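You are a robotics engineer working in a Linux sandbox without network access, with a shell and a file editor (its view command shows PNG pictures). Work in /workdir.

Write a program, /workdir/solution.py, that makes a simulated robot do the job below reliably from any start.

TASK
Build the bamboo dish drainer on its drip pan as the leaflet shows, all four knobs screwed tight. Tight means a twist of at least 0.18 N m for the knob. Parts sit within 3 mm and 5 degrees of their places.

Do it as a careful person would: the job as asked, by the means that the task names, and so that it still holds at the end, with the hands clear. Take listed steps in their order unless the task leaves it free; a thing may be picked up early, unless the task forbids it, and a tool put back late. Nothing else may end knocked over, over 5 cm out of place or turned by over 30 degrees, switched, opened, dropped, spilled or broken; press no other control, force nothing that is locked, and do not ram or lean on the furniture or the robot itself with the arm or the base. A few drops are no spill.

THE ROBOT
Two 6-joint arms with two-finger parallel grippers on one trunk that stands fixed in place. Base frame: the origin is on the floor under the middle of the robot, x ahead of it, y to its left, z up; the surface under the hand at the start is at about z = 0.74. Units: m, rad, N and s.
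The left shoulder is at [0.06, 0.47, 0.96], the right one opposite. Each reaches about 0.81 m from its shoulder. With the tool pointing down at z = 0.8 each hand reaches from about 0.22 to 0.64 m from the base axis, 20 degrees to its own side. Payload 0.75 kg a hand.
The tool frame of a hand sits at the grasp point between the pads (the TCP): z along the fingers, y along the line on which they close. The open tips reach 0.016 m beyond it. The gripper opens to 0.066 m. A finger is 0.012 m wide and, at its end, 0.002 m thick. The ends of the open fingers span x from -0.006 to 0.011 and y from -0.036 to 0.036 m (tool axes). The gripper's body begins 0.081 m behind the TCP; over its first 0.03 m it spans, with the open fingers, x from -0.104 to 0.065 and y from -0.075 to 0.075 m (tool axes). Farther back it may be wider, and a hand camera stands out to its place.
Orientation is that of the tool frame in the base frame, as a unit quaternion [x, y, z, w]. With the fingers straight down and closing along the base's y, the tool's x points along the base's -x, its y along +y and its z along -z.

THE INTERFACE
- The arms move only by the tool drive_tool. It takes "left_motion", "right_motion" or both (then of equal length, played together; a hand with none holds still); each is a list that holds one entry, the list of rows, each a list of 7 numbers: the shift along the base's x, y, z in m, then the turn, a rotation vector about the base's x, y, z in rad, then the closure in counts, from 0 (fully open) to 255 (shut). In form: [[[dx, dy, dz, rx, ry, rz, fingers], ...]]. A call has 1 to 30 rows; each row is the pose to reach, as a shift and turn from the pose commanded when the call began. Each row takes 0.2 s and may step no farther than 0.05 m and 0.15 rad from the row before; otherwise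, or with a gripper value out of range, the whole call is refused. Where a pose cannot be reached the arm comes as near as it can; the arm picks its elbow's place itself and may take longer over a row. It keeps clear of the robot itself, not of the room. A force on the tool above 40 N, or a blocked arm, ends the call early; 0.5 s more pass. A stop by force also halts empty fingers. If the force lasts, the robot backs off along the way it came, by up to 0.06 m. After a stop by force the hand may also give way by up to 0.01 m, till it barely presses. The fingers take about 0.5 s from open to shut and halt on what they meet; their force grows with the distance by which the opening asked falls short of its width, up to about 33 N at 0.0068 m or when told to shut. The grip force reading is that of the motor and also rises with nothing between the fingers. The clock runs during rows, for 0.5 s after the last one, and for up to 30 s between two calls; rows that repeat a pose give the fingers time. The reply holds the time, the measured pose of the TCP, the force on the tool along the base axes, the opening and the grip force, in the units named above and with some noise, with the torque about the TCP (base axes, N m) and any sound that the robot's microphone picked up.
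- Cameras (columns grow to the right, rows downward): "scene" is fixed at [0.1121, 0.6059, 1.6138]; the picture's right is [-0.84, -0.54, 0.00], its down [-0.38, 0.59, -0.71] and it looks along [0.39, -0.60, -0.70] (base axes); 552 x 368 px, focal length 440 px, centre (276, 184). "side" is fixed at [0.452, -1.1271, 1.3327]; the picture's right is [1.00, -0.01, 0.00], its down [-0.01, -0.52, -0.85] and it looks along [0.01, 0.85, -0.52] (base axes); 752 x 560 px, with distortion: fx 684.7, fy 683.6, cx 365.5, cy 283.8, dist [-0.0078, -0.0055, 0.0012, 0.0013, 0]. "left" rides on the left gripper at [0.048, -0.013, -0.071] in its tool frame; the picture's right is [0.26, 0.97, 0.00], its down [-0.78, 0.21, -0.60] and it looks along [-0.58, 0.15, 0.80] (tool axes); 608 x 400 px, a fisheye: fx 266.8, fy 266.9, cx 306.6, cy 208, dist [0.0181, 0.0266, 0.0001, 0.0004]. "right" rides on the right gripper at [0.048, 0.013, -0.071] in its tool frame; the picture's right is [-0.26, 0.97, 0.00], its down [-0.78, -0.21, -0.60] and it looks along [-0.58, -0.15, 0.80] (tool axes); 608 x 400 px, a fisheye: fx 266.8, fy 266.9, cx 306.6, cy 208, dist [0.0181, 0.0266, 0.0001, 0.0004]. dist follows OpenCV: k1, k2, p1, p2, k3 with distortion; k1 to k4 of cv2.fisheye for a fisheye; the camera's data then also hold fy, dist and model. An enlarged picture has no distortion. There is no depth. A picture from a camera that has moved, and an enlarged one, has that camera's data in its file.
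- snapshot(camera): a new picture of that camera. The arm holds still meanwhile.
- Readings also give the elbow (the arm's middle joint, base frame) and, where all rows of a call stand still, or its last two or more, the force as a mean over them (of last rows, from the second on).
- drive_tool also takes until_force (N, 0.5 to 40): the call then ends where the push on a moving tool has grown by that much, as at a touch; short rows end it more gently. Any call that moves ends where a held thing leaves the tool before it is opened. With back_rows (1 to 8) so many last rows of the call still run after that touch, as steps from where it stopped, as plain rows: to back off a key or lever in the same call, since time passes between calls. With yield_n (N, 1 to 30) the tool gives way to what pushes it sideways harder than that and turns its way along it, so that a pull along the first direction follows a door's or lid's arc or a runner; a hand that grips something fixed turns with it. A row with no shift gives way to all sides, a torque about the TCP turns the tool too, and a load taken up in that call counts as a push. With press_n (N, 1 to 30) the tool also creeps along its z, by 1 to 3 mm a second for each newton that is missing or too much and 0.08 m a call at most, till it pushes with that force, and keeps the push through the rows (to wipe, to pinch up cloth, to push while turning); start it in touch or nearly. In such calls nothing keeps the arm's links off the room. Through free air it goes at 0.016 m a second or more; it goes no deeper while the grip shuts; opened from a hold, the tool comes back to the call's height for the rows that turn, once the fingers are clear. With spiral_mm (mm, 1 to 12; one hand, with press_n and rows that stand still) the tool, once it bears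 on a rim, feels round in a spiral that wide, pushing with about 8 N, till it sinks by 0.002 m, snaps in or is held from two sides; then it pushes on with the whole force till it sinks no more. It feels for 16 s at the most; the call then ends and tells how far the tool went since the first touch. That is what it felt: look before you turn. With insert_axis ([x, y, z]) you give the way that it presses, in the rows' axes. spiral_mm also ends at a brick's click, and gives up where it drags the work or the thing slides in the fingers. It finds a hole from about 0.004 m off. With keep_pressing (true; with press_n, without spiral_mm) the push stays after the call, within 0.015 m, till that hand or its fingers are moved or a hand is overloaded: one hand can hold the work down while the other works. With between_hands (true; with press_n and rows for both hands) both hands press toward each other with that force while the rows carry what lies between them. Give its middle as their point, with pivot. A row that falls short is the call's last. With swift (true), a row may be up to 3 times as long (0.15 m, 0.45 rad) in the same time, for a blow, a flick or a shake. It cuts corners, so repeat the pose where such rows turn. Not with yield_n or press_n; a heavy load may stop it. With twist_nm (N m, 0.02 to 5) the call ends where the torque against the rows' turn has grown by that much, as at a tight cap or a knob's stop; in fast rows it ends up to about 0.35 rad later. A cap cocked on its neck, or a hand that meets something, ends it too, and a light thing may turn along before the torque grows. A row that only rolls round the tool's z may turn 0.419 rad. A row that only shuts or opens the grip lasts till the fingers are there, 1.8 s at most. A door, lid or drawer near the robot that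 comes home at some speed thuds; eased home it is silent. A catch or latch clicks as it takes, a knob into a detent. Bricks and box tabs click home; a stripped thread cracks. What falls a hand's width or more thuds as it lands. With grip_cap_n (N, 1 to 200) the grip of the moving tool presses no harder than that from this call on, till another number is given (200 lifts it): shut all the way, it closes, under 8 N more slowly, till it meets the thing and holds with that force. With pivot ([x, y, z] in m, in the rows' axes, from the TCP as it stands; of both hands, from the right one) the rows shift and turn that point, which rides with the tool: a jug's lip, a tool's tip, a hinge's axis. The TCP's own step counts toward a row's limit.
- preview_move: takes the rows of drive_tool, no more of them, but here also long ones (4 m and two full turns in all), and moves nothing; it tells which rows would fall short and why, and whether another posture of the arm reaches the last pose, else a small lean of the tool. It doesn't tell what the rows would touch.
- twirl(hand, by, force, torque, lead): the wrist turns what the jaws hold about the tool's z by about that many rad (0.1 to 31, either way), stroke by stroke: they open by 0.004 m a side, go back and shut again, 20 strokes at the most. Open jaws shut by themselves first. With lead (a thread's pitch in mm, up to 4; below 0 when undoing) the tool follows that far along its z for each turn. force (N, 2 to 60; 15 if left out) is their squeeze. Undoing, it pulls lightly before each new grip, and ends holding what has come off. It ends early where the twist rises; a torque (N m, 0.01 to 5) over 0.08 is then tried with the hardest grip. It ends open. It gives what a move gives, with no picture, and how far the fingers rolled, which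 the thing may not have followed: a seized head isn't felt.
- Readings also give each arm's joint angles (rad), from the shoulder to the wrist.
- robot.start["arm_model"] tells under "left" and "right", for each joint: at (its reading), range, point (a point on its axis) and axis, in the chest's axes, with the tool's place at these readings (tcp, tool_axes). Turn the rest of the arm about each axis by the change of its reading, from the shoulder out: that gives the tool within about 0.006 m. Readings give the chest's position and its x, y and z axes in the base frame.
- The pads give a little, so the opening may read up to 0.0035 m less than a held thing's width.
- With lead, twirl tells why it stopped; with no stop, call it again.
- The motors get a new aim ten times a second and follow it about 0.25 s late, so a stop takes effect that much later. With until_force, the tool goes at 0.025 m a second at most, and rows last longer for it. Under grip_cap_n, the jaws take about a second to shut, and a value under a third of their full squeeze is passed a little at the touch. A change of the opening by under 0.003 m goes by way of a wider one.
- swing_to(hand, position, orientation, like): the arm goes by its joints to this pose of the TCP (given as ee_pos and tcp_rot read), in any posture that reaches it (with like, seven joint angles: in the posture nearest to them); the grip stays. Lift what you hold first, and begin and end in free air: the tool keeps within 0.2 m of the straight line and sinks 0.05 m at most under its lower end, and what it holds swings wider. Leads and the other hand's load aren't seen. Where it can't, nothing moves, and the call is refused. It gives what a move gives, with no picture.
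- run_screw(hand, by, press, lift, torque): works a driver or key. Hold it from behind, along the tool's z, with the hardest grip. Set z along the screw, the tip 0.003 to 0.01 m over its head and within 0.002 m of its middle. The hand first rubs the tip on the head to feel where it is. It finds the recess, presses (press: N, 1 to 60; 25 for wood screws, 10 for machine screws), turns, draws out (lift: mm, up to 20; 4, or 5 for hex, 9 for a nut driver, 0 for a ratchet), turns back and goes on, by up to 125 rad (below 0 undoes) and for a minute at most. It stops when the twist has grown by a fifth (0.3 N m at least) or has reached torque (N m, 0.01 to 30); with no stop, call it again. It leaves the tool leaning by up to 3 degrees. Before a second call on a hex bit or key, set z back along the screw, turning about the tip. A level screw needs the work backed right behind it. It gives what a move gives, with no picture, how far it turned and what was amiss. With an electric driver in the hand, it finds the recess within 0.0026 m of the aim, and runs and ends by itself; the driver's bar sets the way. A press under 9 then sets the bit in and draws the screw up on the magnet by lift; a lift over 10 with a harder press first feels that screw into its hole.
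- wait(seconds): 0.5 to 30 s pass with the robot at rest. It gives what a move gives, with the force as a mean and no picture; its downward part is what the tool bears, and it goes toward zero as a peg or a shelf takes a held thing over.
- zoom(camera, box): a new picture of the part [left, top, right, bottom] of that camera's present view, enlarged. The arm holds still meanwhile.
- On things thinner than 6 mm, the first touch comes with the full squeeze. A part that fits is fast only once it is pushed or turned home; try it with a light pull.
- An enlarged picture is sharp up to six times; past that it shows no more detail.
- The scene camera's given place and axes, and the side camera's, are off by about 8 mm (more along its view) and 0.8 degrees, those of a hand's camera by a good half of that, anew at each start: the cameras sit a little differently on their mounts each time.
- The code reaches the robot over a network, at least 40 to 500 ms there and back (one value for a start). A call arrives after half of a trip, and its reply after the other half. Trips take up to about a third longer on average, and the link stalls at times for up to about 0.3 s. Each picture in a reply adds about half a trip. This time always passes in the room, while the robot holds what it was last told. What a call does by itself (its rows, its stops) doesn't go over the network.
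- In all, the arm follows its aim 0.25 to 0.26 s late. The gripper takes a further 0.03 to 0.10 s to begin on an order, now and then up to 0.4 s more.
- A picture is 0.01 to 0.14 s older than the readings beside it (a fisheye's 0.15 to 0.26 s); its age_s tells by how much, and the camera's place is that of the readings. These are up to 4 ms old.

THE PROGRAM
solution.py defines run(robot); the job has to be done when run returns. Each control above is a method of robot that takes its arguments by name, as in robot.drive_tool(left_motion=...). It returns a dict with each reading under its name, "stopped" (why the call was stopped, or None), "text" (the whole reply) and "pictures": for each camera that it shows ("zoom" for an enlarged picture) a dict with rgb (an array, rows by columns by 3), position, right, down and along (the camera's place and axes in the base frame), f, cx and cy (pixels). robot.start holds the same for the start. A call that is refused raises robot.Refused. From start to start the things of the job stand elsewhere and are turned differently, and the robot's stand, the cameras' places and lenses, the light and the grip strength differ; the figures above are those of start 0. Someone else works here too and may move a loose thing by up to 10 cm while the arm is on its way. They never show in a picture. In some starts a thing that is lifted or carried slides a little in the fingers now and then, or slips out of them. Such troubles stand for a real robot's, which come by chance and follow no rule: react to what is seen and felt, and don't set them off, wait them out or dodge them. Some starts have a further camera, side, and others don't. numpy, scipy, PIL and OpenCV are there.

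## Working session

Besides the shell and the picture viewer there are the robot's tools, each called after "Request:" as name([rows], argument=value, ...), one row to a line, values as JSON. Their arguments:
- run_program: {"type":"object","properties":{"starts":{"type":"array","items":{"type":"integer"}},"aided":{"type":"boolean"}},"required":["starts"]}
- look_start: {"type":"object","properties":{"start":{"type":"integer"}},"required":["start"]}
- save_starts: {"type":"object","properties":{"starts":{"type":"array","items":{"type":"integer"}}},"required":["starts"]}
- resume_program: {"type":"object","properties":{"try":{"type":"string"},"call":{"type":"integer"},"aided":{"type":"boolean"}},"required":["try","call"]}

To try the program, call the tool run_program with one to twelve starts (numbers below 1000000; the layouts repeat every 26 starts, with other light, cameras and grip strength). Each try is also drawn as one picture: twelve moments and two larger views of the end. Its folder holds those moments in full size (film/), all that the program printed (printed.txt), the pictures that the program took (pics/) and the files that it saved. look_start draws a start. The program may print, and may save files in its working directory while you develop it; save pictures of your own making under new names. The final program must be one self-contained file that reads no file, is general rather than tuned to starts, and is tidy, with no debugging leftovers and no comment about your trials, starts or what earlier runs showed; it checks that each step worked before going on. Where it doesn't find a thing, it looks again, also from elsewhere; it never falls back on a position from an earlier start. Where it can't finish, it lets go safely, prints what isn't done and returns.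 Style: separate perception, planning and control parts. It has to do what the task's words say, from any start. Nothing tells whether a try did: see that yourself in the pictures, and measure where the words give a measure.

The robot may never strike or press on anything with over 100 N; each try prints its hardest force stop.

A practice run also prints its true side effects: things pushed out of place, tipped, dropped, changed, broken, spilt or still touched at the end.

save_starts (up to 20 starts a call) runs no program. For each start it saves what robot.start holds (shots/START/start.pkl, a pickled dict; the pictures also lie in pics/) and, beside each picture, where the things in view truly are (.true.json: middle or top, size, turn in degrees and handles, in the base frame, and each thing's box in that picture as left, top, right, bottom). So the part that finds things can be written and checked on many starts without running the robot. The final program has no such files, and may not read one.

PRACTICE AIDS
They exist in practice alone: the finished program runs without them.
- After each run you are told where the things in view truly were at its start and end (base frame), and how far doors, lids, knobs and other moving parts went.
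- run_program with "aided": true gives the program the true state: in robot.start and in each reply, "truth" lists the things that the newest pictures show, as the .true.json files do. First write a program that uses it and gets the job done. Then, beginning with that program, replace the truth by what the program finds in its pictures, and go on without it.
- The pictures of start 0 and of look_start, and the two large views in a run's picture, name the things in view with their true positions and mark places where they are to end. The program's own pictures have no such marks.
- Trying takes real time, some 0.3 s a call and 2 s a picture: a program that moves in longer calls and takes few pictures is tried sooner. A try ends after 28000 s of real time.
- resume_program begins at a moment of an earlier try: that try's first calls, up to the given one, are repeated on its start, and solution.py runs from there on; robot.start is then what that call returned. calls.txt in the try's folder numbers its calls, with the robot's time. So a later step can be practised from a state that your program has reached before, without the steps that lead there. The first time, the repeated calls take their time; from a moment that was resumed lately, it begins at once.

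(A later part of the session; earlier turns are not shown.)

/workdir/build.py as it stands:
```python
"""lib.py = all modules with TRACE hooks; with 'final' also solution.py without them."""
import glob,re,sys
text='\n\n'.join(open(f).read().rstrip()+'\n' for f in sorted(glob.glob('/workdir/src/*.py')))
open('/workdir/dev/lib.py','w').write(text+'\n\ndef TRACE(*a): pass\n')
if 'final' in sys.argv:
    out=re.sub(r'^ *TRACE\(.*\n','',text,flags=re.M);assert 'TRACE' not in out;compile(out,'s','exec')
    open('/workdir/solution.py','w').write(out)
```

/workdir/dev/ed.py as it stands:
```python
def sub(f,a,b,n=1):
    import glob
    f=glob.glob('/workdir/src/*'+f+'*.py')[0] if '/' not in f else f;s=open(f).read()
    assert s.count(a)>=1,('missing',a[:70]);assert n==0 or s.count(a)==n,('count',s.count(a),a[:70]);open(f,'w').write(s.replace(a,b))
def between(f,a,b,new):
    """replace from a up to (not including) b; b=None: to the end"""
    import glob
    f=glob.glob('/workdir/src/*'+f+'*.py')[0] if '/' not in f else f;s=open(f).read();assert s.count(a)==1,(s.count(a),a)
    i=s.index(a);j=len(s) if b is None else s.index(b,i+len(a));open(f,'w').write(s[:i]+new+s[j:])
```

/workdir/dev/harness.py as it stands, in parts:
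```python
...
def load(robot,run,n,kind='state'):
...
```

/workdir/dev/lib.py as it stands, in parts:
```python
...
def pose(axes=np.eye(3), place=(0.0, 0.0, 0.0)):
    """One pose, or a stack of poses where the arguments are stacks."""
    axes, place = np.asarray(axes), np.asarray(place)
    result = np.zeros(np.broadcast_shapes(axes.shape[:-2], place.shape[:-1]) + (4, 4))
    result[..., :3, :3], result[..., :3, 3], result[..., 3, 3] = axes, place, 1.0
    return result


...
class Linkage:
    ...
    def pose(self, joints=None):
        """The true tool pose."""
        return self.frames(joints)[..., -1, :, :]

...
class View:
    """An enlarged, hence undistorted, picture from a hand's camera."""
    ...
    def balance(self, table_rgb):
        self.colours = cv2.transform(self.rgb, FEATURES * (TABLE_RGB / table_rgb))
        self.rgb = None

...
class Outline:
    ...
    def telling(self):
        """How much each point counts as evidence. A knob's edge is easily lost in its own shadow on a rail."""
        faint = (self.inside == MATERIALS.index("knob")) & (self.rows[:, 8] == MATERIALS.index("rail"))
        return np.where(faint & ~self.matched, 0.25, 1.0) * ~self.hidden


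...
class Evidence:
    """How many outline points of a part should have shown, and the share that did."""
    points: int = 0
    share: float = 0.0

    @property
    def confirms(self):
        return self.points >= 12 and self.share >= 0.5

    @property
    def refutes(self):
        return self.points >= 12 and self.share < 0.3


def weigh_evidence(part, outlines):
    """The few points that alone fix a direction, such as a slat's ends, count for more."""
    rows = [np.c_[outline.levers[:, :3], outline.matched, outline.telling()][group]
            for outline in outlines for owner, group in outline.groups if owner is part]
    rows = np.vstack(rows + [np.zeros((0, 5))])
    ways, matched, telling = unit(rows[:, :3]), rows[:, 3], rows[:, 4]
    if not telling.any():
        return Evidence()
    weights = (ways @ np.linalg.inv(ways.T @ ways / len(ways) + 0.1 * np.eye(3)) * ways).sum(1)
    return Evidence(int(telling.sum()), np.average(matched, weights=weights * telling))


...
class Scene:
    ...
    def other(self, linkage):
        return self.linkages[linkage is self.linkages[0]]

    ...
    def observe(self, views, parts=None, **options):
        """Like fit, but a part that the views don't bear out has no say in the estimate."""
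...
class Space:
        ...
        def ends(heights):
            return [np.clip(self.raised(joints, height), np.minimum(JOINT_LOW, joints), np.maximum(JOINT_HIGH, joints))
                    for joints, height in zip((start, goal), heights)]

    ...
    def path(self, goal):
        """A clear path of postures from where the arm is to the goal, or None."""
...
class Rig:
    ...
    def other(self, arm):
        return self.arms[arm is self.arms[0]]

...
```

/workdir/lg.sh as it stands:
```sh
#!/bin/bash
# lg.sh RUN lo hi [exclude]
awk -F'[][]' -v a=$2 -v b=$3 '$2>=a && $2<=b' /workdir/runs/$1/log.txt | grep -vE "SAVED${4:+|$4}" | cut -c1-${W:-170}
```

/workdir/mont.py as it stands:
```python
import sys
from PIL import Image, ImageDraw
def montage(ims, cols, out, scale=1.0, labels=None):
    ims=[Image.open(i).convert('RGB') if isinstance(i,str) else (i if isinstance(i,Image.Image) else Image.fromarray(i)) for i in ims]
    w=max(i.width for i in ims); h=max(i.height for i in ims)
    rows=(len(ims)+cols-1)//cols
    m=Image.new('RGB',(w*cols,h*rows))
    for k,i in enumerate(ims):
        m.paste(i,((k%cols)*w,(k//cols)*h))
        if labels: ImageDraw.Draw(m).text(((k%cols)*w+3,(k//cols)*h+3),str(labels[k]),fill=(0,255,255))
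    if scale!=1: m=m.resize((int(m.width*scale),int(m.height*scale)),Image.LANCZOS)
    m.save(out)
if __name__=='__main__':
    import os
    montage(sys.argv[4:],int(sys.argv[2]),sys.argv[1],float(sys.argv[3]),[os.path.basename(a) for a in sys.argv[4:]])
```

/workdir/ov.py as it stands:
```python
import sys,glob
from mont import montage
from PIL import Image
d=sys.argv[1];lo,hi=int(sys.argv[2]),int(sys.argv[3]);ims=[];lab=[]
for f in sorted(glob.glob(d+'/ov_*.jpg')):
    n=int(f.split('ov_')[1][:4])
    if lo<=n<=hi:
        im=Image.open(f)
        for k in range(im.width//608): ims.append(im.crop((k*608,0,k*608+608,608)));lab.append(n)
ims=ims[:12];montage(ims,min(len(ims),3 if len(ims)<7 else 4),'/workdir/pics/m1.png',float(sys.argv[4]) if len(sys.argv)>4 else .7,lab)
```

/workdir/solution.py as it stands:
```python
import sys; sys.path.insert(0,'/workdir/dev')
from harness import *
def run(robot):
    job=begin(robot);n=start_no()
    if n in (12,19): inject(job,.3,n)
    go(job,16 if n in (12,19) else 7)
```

```bash
cd /workdir && W=150 ./lg.sh 029_start8 236 256 "look"; echo; W=150 ./lg.sh 029_start12 998 1041 look; echo; W=150 ./lg.sh 029_start19 620 641 look; echo;  W=150 ./lg.sh 029_start19 753 772 look
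```

```text
[236]    lowered to 15.8 [1.9 1.4 16.2 -0.9 1.4 14.9] [1.0 -1.6 1.6]
[237]    lowered to 14.8 [0.5 1.3 15.7 -2.1 1.3 14.6] [-4.8 6.4 -0.2]
[238]    lowered to 14.3 [1.3 -0.8 14.8 -2.0 -0.8 14.0] [-4.8 6.3 0.1]
[239]    lowered to 13.8 [1.0 -1.1 14.7 -1.3 -1.1 14.1] [-0.6 -0.9 0.7]
[240]    lowered to 13.3 [0.9 -1.0 14.5 -1.4 -1.0 13.9] [0.3 -0.7 -0.1]
[241]    lowered to 8.3 [-0.1 -0.5 8.5 -1.9 -0.5 6.1] [-0.8 -0.5 1.9]
[242]    lowered to 3.4 [0.1 -0.5 5.3 -1.7 -0.5 2.3] [0.2 -0.2 3.4]
[243]    lowered to -1.5 [0.7 -1.9 6.1 -1.2 -2.0 1.6] [-1.0 0.8 7.2]
[245]    sighted: in hand [3.0 0.1 -0.8 -0.9 40.7 -3.7] doubt 0.66 off [1.5 -3.7 0.5 -1.6 -3.7 5.3]
[249]    seated slat [2.5 -4.3 1.5 -0.1 -4.4 6.0] [-8.8 -24.6]
[252]    seated slat [1.8 0.3 1.0 -0.2 0.3 4.5] [-38.1 -20.7]
[255]    seated slat [0.1 1.0 3.1 -3.1 1.0 6.3] [113.1 -17.8]
[255] SETBACK the slat doesn't sit right
[255] OP pick slat (0.41,-0.08,90) R2/12 t 421 real 486 cpu 45

[998]    inspected [2.2 2.1 1.2 2.0 2.3 1.9 1.6 1.6 2.2 0.4 1.8 2.2 0.4]
[1000]    seated four-peg rail [0.5 0.2 -0.6 -0.1 0.2 -2.1] [19.1 -1.8]
[1002]    seated slat [-0.8 -0.5 -2.6 -0.1 -0.5 -0.6] [14.9 -3.6]
[1005]    seated slat [0.2 -0.1 -1.8 0.9 -0.1 0.2] [-22.1 -2.4]
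[1007]    seated slat [1.1 0.7 -0.9 0.9 0.7 -2.7] [1.3 -2.5]
[1009]    seated slat [0.8 0.6 -0.9 0.7 0.6 -3.1] [4.9 -3.4]
[1012]    seated slat [0.5 0.5 -0.6 0.8 0.5 -2.8] [0.8 -2.8]
[1012] SETBACK the slat doesn't sit right
[1016]    inspected [2.9 2.8 1.6 2.0 2.9 2.3 2.9 2.6 0.7 2.3 2.1 0.4]
[1018]    seated four-peg rail [0.7 0.3 -0.8 -0.1 0.3 -2.5] [21.5 -1.7]
[1021]    seated four-peg rail [0.7 -0.1 -0.7 -0.0 -0.1 -2.3] [2.1 -0.7]
[1024]    seated four-peg rail [0.5 0.1 -0.5 0.1 0.1 -2.2] [-12.3 -1.0]
[1026]    seated three-peg rail [3.0 1.5 0.0 0.6 1.6 -4.4] [-25.3 -11.8]
[1029]    seated three-peg rail [1.6 0.9 -1.1 2.5 0.9 -2.9] [-30.3 -1.1]
[1032]    seated three-peg rail [1.1 0.9 -1.7 1.4 0.9 -3.5] [-34.0 -1.1]
[1034]    seated slat [-1.2 -0.5 -2.7 -1.3 -0.5 -0.5] [14.2 -4.5]
[1037]    seated slat [-0.9 -0.2 -2.5 -1.8 -0.2 0.4] [52.2 -7.6]
[1040]    seated slat [-1.2 0.1 -2.2 -2.0 0.1 0.2] [65.2 -6.9]
[1040] SETBACK the slat doesn't sit right
[1040] OP pick slat (0.45,-0.21,88) R2/12 t 1787 real 2357 cpu 155

[621]    lowered to 15.8 [1.4 1.4 15.6 -0.5 1.4 15.4] [-2.4 3.3 -0.4]
[622]    lowered to 14.8 [1.4 0.7 16.2 -0.3 0.7 15.8] [-2.0 2.3 -1.5]
[623]    lowered to 14.3 [3.9 -2.4 22.5 2.0 -2.4 19.3] [-1.2 2.6 0.2]
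[624]    lowered to 13.8 [1.8 1.7 11.7 -1.7 1.8 11.2] [5.1 -6.7 -1.8]
[625]    lowered to 13.3 [2.0 -1.1 16.7 -0.6 -1.0 14.2] [-3.1 4.9 -0.6]
[626]    lowered to 8.3 [1.0 0.6 8.3 -0.9 0.7 5.5] [3.2 -3.7 0.0]
[627]    lowered to 3.4 [1.2 0.6 5.5 -1.2 0.6 1.4] [1.7 -2.1 3.1]
[628]    lowered to -1.5 [1.4 0.8 3.1 -1.2 0.8 -0.7] [-4.8 6.7 1.8]
[630]    sighted: in hand [-3.8 -0.3 1.3 -21.8 20.2 -0.6] doubt 1.39 off [0.9 5.0 0.1 -1.8 5.1 0.6]
[634]     recapture slat 313/79
[634]    seated slat [1.8 31.6 -38.0 -0.2 26.5 9.9] [21.7 -211.7]
[637]    seated slat [1.7 31.8 -37.9 -0.5 26.4 11.4] [17.1 -217.7]
[640]    seated slat [1.9 31.5 -38.1 -0.1 26.2 11.2] [-9.8 -216.3]
[640] SETBACK the slat doesn't sit right
[640] OP pick slat (0.40,-0.00,88) R30/0 t 973 real 1128 cpu 101

[753]    inspected [2.2 1.4 1.3 1.7 1.4 2.2 1.9 1.9 1.4]
[755]    seated slat [-0.6 0.6 -3.7 0.0 0.6 -1.4] [-16.7 -4.3]
[758]    seated slat [-0.0 0.6 -2.6 0.0 0.6 -1.3] [-11.9 0.1]
[761]    seated slat [-0.0 0.5 -2.4 -0.3 0.5 -0.6] [-2.0 -3.1]
[761] SETBACK the slat doesn't sit right
[765]    inspected [3.2 2.0 0.9 2.0 1.9 1.4 2.0 2.3]
[767]    seated four-peg rail [0.4 -0.6 -0.5 -0.7 -0.5 -3.9] [1.9 -9.9]
[769]    seated four-peg rail [0.3 -0.6 -0.7 -0.7 -0.6 -3.9] [16.4 -10.0]
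[772]    seated four-peg rail [0.6 -0.5 -0.8 -0.7 -0.4 -3.5] [-12.3 -5.7]
[772] SETBACK the four-peg rail doesn't sit right
[772] OP pick four-peg rail (0.45,-0.04,-92) R2/12 t 1140 real 1380 cpu 117
```

```bash
cd /workdir && W=170 ./lg.sh 029_start19 562 631 lowered; python3 ov.py runs/029_start19 583 630; python3 -c "
from PIL import Image; print(Image.open('pics/m1.png').size)"
```

```text
[564]    look pa:81/66 fr:88/88 fr:71/82 sl:193/89 sl:186/53 sl:207/88 sl:223/80
[564]    sighted: in hand [-0.3 0.4 0.4 3.3 -2.2 2.0] doubt 0.59 off [1.2 -0.2 1.0 -0.2 -0.1 -1.4]
[568]    look pa:84/73 fr:119/87 fr:68/82 sl:281/92 sl:182/84 sl:214/92 sl:233/86 sl:19/68
[568]    seated slat [0.8 0.5 1.2 -0.7 0.5 -0.7] [20.9 -3.3]
[568] OP pick slat (0.56,-0.20,-89) R32/156 t 858 real 978 cpu 87
[570]     recapture slat 198/36
[570]    look pa:33/65 sl:140/40
[570] SETBACK the slat has moved
[570] OP pick slat (0.58,-0.21,-89) R27/168 t 862 real 984 cpu 89
[572]     recapture slat 255/40
[572]    look sl:254/41
[576]    closed 0.0112 0.012
[577] OP leg slat (0.58,-0.21,-89) ('(0.38,-0.01,0)', False, 'L2/24') t 878 real 995 cpu 90
[583]     recapture slat 131/40
[583]    look bl:24/100 ra:19/100 ra:28/58 fr:78/89 sl:14/86 sl:16/96 sl:28/97 sl:137/38 kn:20/100 kn:21/100 pe:19/88 pe:13/72 pe:15/86 pe:12/79
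[583] SETBACK the slat can't be made out in the hand
[584] OP leg slat (0.38,-0.01,0) ('(0.38,-0.01,180)', False, 'L2/24') t 897 real 1020 cpu 93
[589]    look ra:23/69 fr:23/100 sl:35/85 sl:18/89 sl:135/76 kn:12/69 kn:21/100 kn:22/100 kn:21/100 pe:16/100 pe:13/86
[596]    closed 0.011 0.012
[598] OP leg slat (0.38,-0.01,162) ('(0.40,-0.03,87)', 0, None) t 919 real 1046 cpu 94
[602]     recapture slat 163/75
[602]     recapture slat 159/74
[602]     recapture slat 135/75
[602]    look pa:92/84 fr:113/79 fr:59/87 sl:198/97 sl:114/98 sl:188/78 sl:186/98 sl:162/69 kn:22/84
[602]    sighted: in hand [-17.0 -1.2 1.0 -43.4 -142.6 -7.5] doubt 2.60 off [-2.6 13.8 41.7 -6.7 11.4 8.9]
[606]     recapture slat 166/73
[606]     recapture slat 165/73
[606]     recapture slat 166/72
[606]     recapture slat 165/71
[606]     recapture slat 164/74
[606]     recapture slat 168/72
[606]     recapture slat 163/72
[606]    look pa:75/46 fr:75/78 fr:48/79 sl:143/97 sl:159/99 sl:201/100 sl:262/99 sl:166/73
[606]    sighted: in hand [0.8 -0.3 -3.0 57.1 128.3 20.2] doubt 0.49 off [-0.4 2.6 14.8 3.7 0.8 43.3]
[615]    look pa:77/57 fr:55/73 fr:36/77 sl:128/91 sl:161/100 sl:204/100 sl:224/98 sl:184/80
[615]    sighted: in hand [-8.5 -0.3 -0.1 -21.4 11.1 -4.3] doubt 0.83 off [2.3 7.3 4.9 0.4 7.4 5.3]
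[619]    look pa:183/92 ra:23/51 fr:118/82 fr:81/85 sl:218/91 sl:141/93 sl:153/97 sl:168/98 sl:127/74
[619]    sighted: in hand [-0.2 0.3 0.2 4.4 -0.5 0.7] doubt 0.68 off [-1.1 -1.6 20.2 -1.2 -1.6 20.4]
[630]    look pa:184/92 fr:93/79 fr:48/81 sl:218/93 sl:120/92 sl:138/98 sl:159/97 sl:164/71
[630]    sighted: in hand [-3.8 -0.3 1.3 -21.8 20.2 -0.6] doubt 1.39 off [0.9 5.0 0.1 -1.8 5.1 0.6]
(1702, 1276)
```

View /workdir/pics/m1.png

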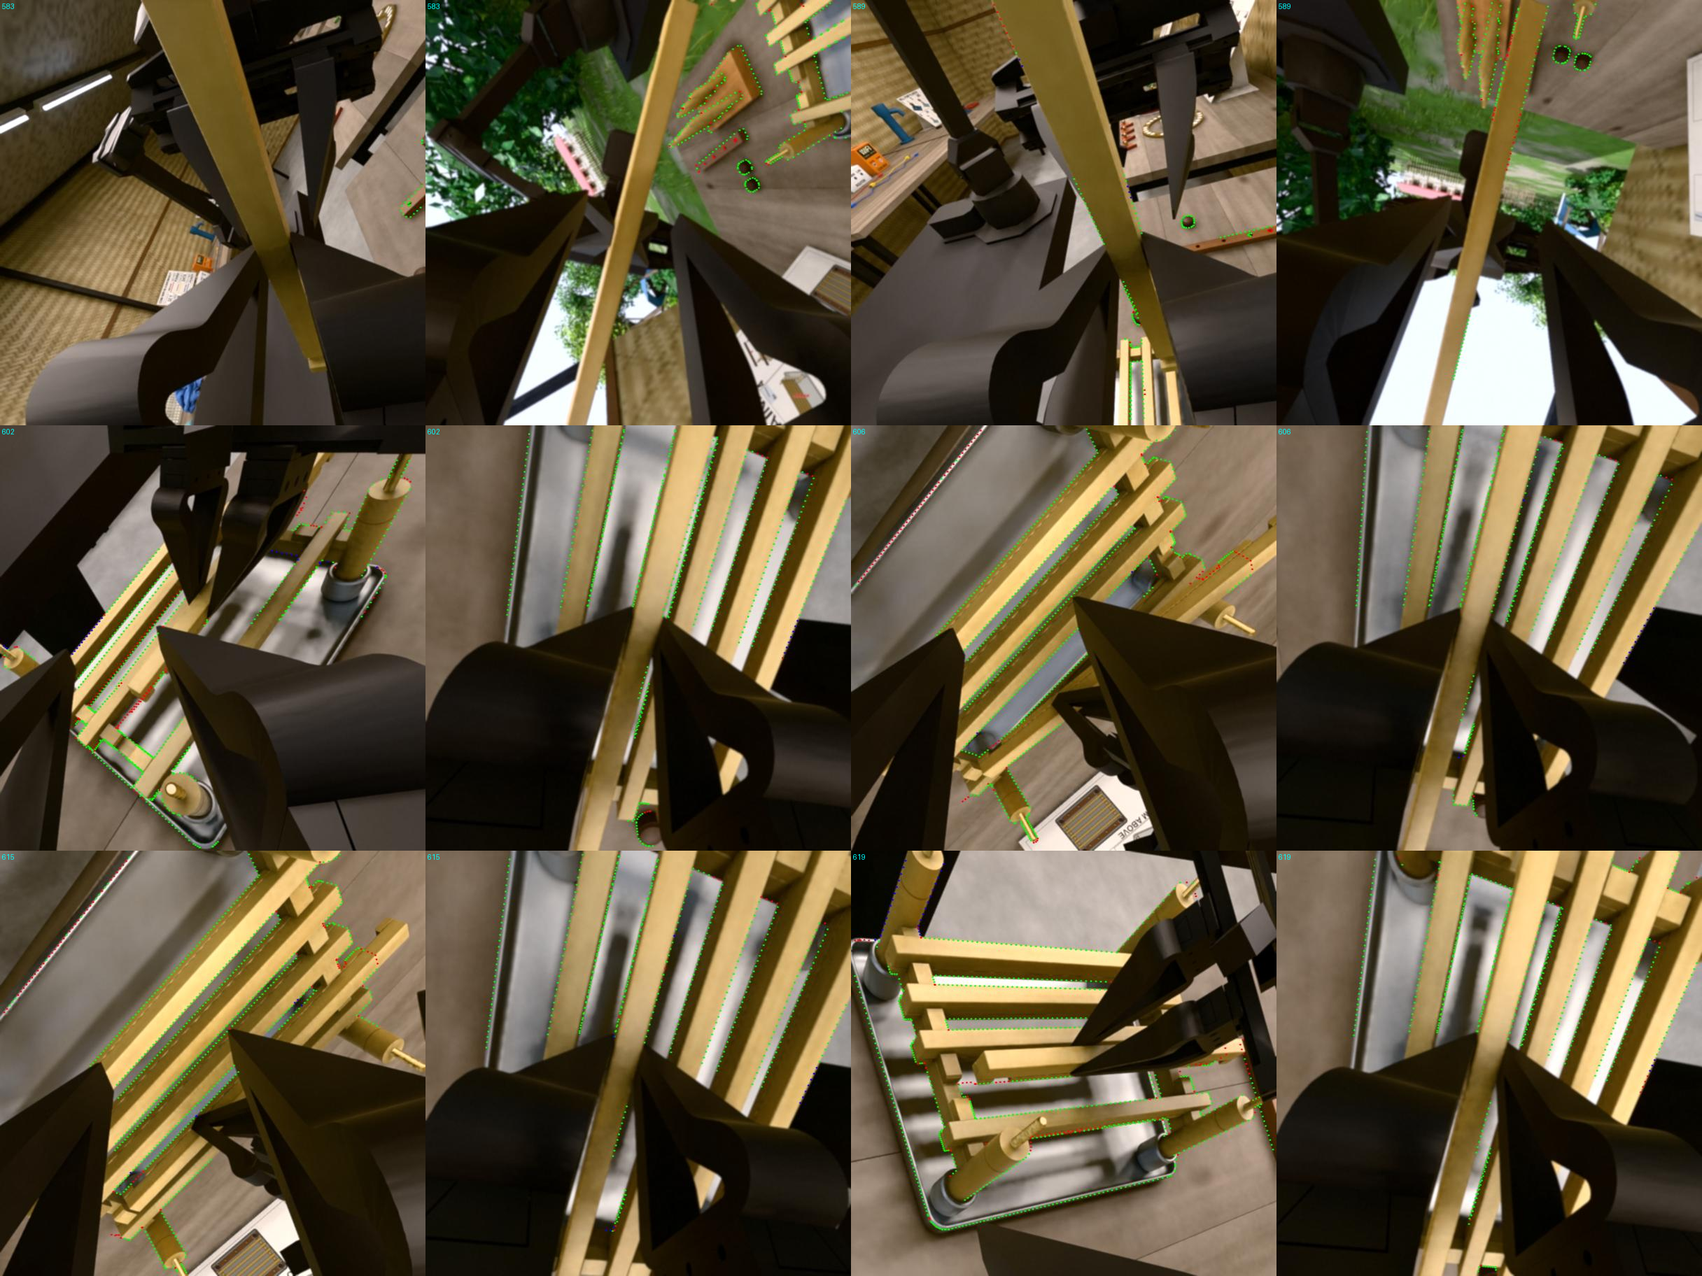

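```bash
cd /workdir && ls runs/029_start19/pics | sed -n '1,4p;200,204p'; cat runs/029_start19/pics/$(ls runs/029_start19/pics | grep json | sed -n 100p); echo; sed -n 100,103p runs/029_start19/calls.txt | cut -c1-200; df -h /workdir | tail -1; du -sh runs; cat dev/tools.py | head -60; sed -n 1,75p src/a_geometry.py
```

```text
000_left.json
000_left.png
000_right.json
000_right.png
383_zoom.png
384_zoom.json
384_zoom.png
388_zoom.json
388_zoom.png
{"position": [0.373, -0.0018, 0.9132], "right": [0.9756, -0.2187, 0.0194], "down": [-0.2019, -0.859, 0.4706], "along": [-0.0863, -0.463, -0.8821], "f": 307.1, "cx": 334.2, "cy": 325.8, "age_s": 0.202}
100 191.4 s drive_tool
101 192.6 s drive_tool
102 193.8 s drive_tool
103 194.1 s zoom
/dev/vda        252G  3.6G   78G   5% /
2.1G	runs
import sys,os;os.environ['OMP_NUM_THREADS']='1';os.environ['OPENBLAS_NUM_THREADS']='1';sys.path[:0]=['/workdir/dev','/workdir']
import lib,pickle,json,glob,time
from lib import *
from PIL import Image
from mont import montage
np.set_printoptions(precision=3,suppress=True,linewidth=170)
def rgb(v): return np.clip(cv2.transform(v.colours,np.linalg.inv(FEATURES)),0,255).astype(np.uint8)
def draw(o,sc=1):
    im=cv2.resize(rgb(o.view),None,fx=sc,fy=sc)
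    for p,m,h in zip(o.pixels,o.matched,o.hidden):
        cv2.circle(im,tuple(np.round(((p+.5)*sc-.5)*16).astype(int)),11,(0,0,255) if h else (0,255,0) if m else (255,0,0),-1,cv2.LINE_AA,4)
    return im
def chartim(c):
    col=np.array([(90,80,70),(255,255,0),(255,0,0),(255,0,255),(255,140,0),(0,200,255),(0,255,0),(0,0,0)])
    return ((c.shares@col)*c.seen[:,None]).reshape(c.SHAPE+(3,)).astype(np.uint8)[::-1,::-1].copy()
def compare(scene,truth):
    E=[]
    for t in truth:
        c=[p for p in scene.located() if p.kind.name==t['name']]
        if c: E.append(min((p.middle()-t['centre'] for p in c),key=length))
    E=np.array(E)*1e3;return 'mean %s maxdev %.1f'%(E.mean(0).round(1),length(E-E.mean(0)).max())
def load_survey(run):
    L={'right':Linkage('right',[.06,-.47,.96]),'left':Linkage('left',[.06,.47,.96])};V=[]
    for l in L.values(): l.joints=np.array([.2*l.side,-.35,1.95,0,1.4,0])
    for h,f in zip(['right']*8+['left']*8,sorted(glob.glob(run+'/pics/*_zoom.png'))):
        p=json.load(open(f[:-3]+'json'));p['rgb']=np.array(Image.open(f).convert('RGB'));V.append(View(p,L[h],L['left' if h=='right' else 'right']))
    for l in L.values():
        W=[v for v in V if v.linkage is l];c=table_colour(W)
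        for v in W: v.balance(c)
    return Scene(list(L.values())),V
def top(s,title='',S=700):
    im=np.full((int(.75*S),int(1.6*S),3),255,np.uint8);P=lambda p:np.int32(np.c_[(.7-p[:,1])*S,(.95-p[:,0])*S])
    lo,hi=s.table;cv2.polylines(im,[P(np.array([lo,(lo[0],hi[1]),hi,(hi[0],lo[1])]))],True,(150,150,150))
    col=dict(bamboo=(200,170,0),rail=(160,60,20),knob=(90,0,90),block=(255,150,60),steel=(170,200,220),hole=(0,0,0),robot=(90,90,90))
    for so,F in sorted(s.solids()+s.fixtures,key=lambda x:transform(x[1],x[0].corners)[:,2].max()): cv2.fillConvexPoly(im,cv2.convexHull(P(transform(F,so.corners))),col[so.material])
    for l in s.linkages:
        for r in(.578,.7): cv2.circle(im,tuple(P(l.shoulder[None])[0].tolist()),int(r*S),(0,180,0))
    cv2.putText(im,title,(5,25),0,.8,(0,0,0));return im
"""Builds the bamboo dish drainer on its drip pan with a two-armed robot.

The file has these parts: geometry, the kit, the robot's kinematics, perception
(pictures to poses), planning (poses to grasps and places), control (the arms) and the job.
Lengths are in metres, angles in radians, poses are 4 x 4 matrices.
"""
import itertools
import time
from collections import Counter
from contextlib import suppress
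from dataclasses import dataclass
from functools import cached_property

import cv2
import numpy as np
from scipy.spatial import ConvexHull
from scipy.spatial.distance import cdist
from scipy.spatial.transform import Rotation

# ======================================================================================
# Geometry
# ======================================================================================

X, Y, Z = np.eye(3)
MM = 0.001
TABLE = 0.74


def rotation(vector):
    return Rotation.from_rotvec(np.reshape(vector, (-1, 3))).as_matrix().reshape(np.shape(vector) + (3,))


def rotation_vector(matrix):
    return Rotation.from_matrix(matrix).as_rotvec()


def length(vectors):
    return np.linalg.norm(vectors, axis=-1)


def unit(vectors):
    return vectors / np.maximum(length(vectors), 1e-12)[..., None]


def wrap(angle, period=2 * np.pi):
    return (angle + period / 2) % period - period / 2


def pose(axes=np.eye(3), place=(0.0, 0.0, 0.0)):
    """One pose, or a stack of poses where the arguments are stacks."""
    axes, place = np.asarray(axes), np.asarray(place)
    result = np.zeros(np.broadcast_shapes(axes.shape[:-2], place.shape[:-1]) + (4, 4))
    result[..., :3, :3], result[..., :3, 3], result[..., 3, 3] = axes, place, 1.0
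    return result


def shift(vector):
    return pose(place=vector)


def turn(axis, angle):
    return pose(rotation(np.multiply.outer(angle, axis)))


def inverse(frame):
    back = np.swapaxes(frame[..., :3, :3], -1, -2)
    return pose(back, -(back @ frame[..., :3, 3:])[..., 0])


def transform(frame, points):
    """Points under one pose; a list of points under a stack of poses gives a stack of lists."""
    moved = np.asarray(points) @ np.swapaxes(frame[..., :3, :3], -1, -2)
    return moved + (frame[:3, 3] if frame.ndim == 2 else frame[..., None, :3, 3])
```

```bash
cd /workdir && cp -r src /tmp/src_029 && cat > /tmp/e.py <<'E'
import sys; sys.path.insert(0,'/workdir/dev')
from ed import *
sub('d_','''    """How many outline points of a part should have shown, and the share that did."""
    points: int = 0
    share: float = 0.0
''','''    """How many outline points of a part should have shown, the share that did, and that share at its ends."""
    points: int = 0
    share: float = 0.0
    ends: float = 1.0
''')
sub('d_','''    return Evidence(int(telling.sum()), np.average(matched, weights=weights * telling))
''','''    lengthwise = telling * (ways @ part.pose()[:3, (part.kind.high - part.kind.low).argmax()]) ** 2
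    return Evidence(int(telling.sum()), np.average(matched, weights=weights * telling),
                    (matched @ lengthwise + 0.5) / (lengthwise.sum() + 0.5))
''')
E
python3 /tmp/e.py; python3 build.py; cat >> dev/harness.py <<'E'
def views_at(job,run,ns):
    V=[]
    for arm,n in zip(job.hands.arms,ns):
        f=f'/workdir/runs/{run}/pics/{n:03d}_zoom.'
        p=json.load(open(f+'json'));p['rgb']=np.array(Image.open(f+'png').convert('RGB'))
        v=View(p,arm.linkage,job.scene.other(arm.linkage));v.balance(job.hands.table_rgb[arm]);V.append(v)
    return V
E
cat > dev/r2.py <<'E'
import sys; sys.path.insert(0,'/workdir/dev')
from harness import *
import glob,re
for run in sys.argv[1:]:
    o=''
    for n in re.findall(r'\[(\d+)\] SAVED lined',open(f'/workdir/runs/{run}/log.txt').read()):
        n=int(n);job,f=load(None,run,n);s=job.scene
        e=s.observe(views_at(job,run,(n-1,n)))[f.part]
        o+=' %d%s:%.0f/%.0f'%(n,f.part.kind.name.split()[-1][:2],e.share*100,e.ends*100)
    print(run,o)
E
cd dev; python3 r2.py 029_start3 029_start8 029_start12 029_start19
```

```text
Traceback (most recent call last):
  File "/workdir/dev/r2.py", line 8, in <module>
    e=s.observe(views_at(job,run,(n-1,n)))[f.part]
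                ~~~~~~~~^^^^^^^^^^^^^^^^^
  File "/workdir/dev/harness.py", line 86, in views_at
    p=json.load(open(f+'json'));p['rgb']=np.array(Image.open(f+'png').convert('RGB'))
                ~~~~^^^^^^^^^^
FileNotFoundError: [Errno 2] No such file or directory: '/workdir/runs/029_start3/pics/172_zoom.json'
```

```bash
cd /workdir && ls runs/029_start3/pics | grep json | sed -n 30,50p | tr '\n' ' '; sed -n 168,174p runs/029_start3/calls.txt; sed -n 168,174p runs/029_start3/times.txt; ls runs/029_start3/pics | wc -l; grep -c zoom runs/029_start3/calls.txt
```

```text
097_zoom.json 1003_zoom.json 1004_zoom.json 1007_zoom.json 1008_zoom.json 1011_zoom.json 1012_zoom.json 108_zoom.json 114_zoom.json 117_zoom.json 125_zoom.json 130_zoom.json 134_zoom.json 141_zoom.json 146_zoom.json 148_zoom.json 162_zoom.json 163_zoom.json 166_zoom.json 177_zoom.json 179_zoom.json 168 360.3 s zoom
169 360.8 s zoom
170 363.8 s drive_tool
171 368.8 s drive_tool
172 369.3 s zoom
173 369.8 s zoom
174 371.6 s drive_tool
168 zoom 359.7 363.85 43.80
169 zoom 359.7 365.35 43.82
170 drive_tool 363.8 369.07 45.28
171 drive_tool 368.8 372.28 45.38
172 zoom 368.8 374.11 45.40
173 zoom 368.8 375.72 45.42
174 drive_tool 371.6 377.97 45.84
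582
287
```

```bash
cd /workdir && python3 - <<'E'
s=open('dev/harness.py').read()
s=s.replace("""    V=[]
    for arm,n in zip(job.hands.arms,ns):
        f=f'/workdir/runs/{run}/pics/{n:03d}_zoom.'
""","""    V=[];d=f'/workdir/runs/{run}/'
    zs=[int(l.split()[0]) for l in open(d+'calls.txt') if 'zoom' in l];fs=sorted(glob.glob(d+'pics/*_zoom.png'),key=lambda f:int(os.path.basename(f).split('_')[0]))
    for arm,n in zip(arms or job.hands.arms,ns):
        f=fs[zs.index(n)-len(zs)][:-3]
""").replace("def views_at(job,run,ns)","def views_at(job,run,ns,arms=None)")
open('dev/harness.py','w').write(s)
E
cd dev; python3 r2.py 029_start3 029_start8 029_start12 029_start19
```

```text
029_start3  173fr:87/92 187fr:92/95 237fr:91/90 273sl:95/88 303sl:92/93 328sl:98/100 356sl:87/85 382sl:86/82 414ra:72/60 443ra:81/70 478kn:77/81 548kn:69/63 613kn:76/85 689kn:89/92 766pe:85/67 793pe:80/48 819pe:82/54 847pe:85/62 878pe:67/66 905pe:99/100 931pe:92/94
029_start8  78fr:68/71 124fr:80/60 160sl:98/100 181sl:93/92 211sl:98/100 224sl:99/100 234sl:92/52 269sl:71/45 300sl:92/82 329sl:96/97 371sl:95/95 409ra:79/68 447ra:65/51 488ra:80/62 529ra:79/62 542ra:70/65 556ra:81/63 593ra:81/64 611ra:80/69 625ra:77/64 663ra:76/74 678ra:74/66
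029_start12  95fr:79/79 162fr:92/92 176fr:78/88 270sl:97/100 332sl:93/77 407sl:83/84 446sl:89/99 501sl:89/92 537ra:75/51 600ra:51/39 659kn:53/28 752kn:94/94 851kn:90/88 929kn:87/94 1055sl:86/65
029_start19  178fr:85/78 217fr:94/100 274sl:99/100 300sl:96/94 347sl:93/90 362sl:84/45 375sl:97/86 386sl:90/84 399sl:94/80 416sl:92/63 431sl:93/91 444sl:83/48 456sl:92/94 466sl:92/74 508sl:95/100 553sl:85/47 606sl:73/9 619sl:75/31 655sl:95/81 670sl:92/95 700ra:76/57 732ra:87/79
```

```bash
cd /workdir && W=170 ./lg.sh 029_start19 310 372 "lowered|look|lead"; python3 ov.py runs/029_start19 325 375 0.8
```

```text
[311]    seated slat [-0.6 -0.2 -1.0 -0.6 -0.2 -1.6] [26.2 1.5]
[311] OP pick slat (0.49,0.13,177) L27/12 t 523 real 564 cpu 66
[318]    closed 0.011 0.012
[319] OP leg slat (0.49,0.13,177) ('(0.37,-0.03,88)', 0, None) t 539 real 576 cpu 66
[320] CALL drive_tool stopped in row 1 (left hand): the held thing left the tool; the commanded pose is now the measured one ['stopped in row 1 (left hand): the held thin
[320] SETBACK the left arm was stopped: stopped in row 1 (left hand): the held thing left the tool; the commanded pose is now the measured one
[327]     hunt slat 0.80 213/88 [497.3 132.6 748.0] 0 [-0.0 0.0 1.0]
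[327]     hunt slat 0.80 213/90 [497.8 132.7 748.5] 0 [-0.0 0.0 1.0]
[327]     hunt slat 0.78 213/90 [497.1 132.7 747.9] 179 [-0.0 -0.0 1.0]
[327]     hunt slat 0.78 154/77 [498.2 131.0 745.8] 0 [-0.0 1.0 0.0]
[327]     hunt slat 0.77 179/64 [497.3 131.1 746.7] 179 [-0.0 1.0 0.0]
[327]     hunt slat 0.77 180/62 [497.5 130.9 745.8] 179 [-0.0 1.0 0.0]
[327]     hunt slat 0.79 220/89 [497.5 132.4 748.0] 179 [0.0 0.0 -1.0]
[327]     hunt slat 0.78 217/91 [497.4 132.5 748.2] 0 [-0.0 -0.0 -1.0]
[327]     hunt slat 0.78 219/93 [497.3 132.3 748.1] 179 [-0.0 -0.0 -1.0]
[331]     side slat [-0.0 -0.0 -1.0] 207/64
[331]     side slat [-0.0 -1.0 0.0] 217/51
[331]     side slat [-0.0 0.0 1.0] 211/74
[331]     side slat [-0.0 1.0 -0.0] 196/60
[331] OP pick slat (0.43,-0.63,-22) R2/12 t 565 real 605 cpu 70
[337]    closed 0.011 0.012
[338] OP leg slat (0.43,-0.63,-22) ('(0.37,-0.03,-91)', 0, None) t 575 real 615 cpu 70
[343]    sighted: in hand [0.0 0.9 0.9 -15.0 3.5 -4.4] doubt 3.40 off [-4.7 1.1 34.9 -1.3 1.0 36.6]
[347]    sighted: in hand [0.7 -0.1 -1.4 11.6 -5.6 2.8] doubt 0.97 off [2.7 -2.9 22.3 1.4 -2.9 21.1]
[358]    sighted: in hand [-1.2 0.1 -0.7 3.1 2.2 -6.2] doubt 0.48 off [-0.3 0.2 5.4 0.2 0.2 3.6]
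[362]    sighted: in hand [-0.3 -0.2 0.5 -8.3 -1.1 -0.4] doubt 0.29 off [0.4 -8.6 11.0 1.1 -8.5 14.9]
[371]    sighted: in hand [-0.2 0.1 0.4 -7.0 16.3 -3.3] doubt 0.55 off [0.4 -0.0 4.6 -0.6 0.0 2.9]
```

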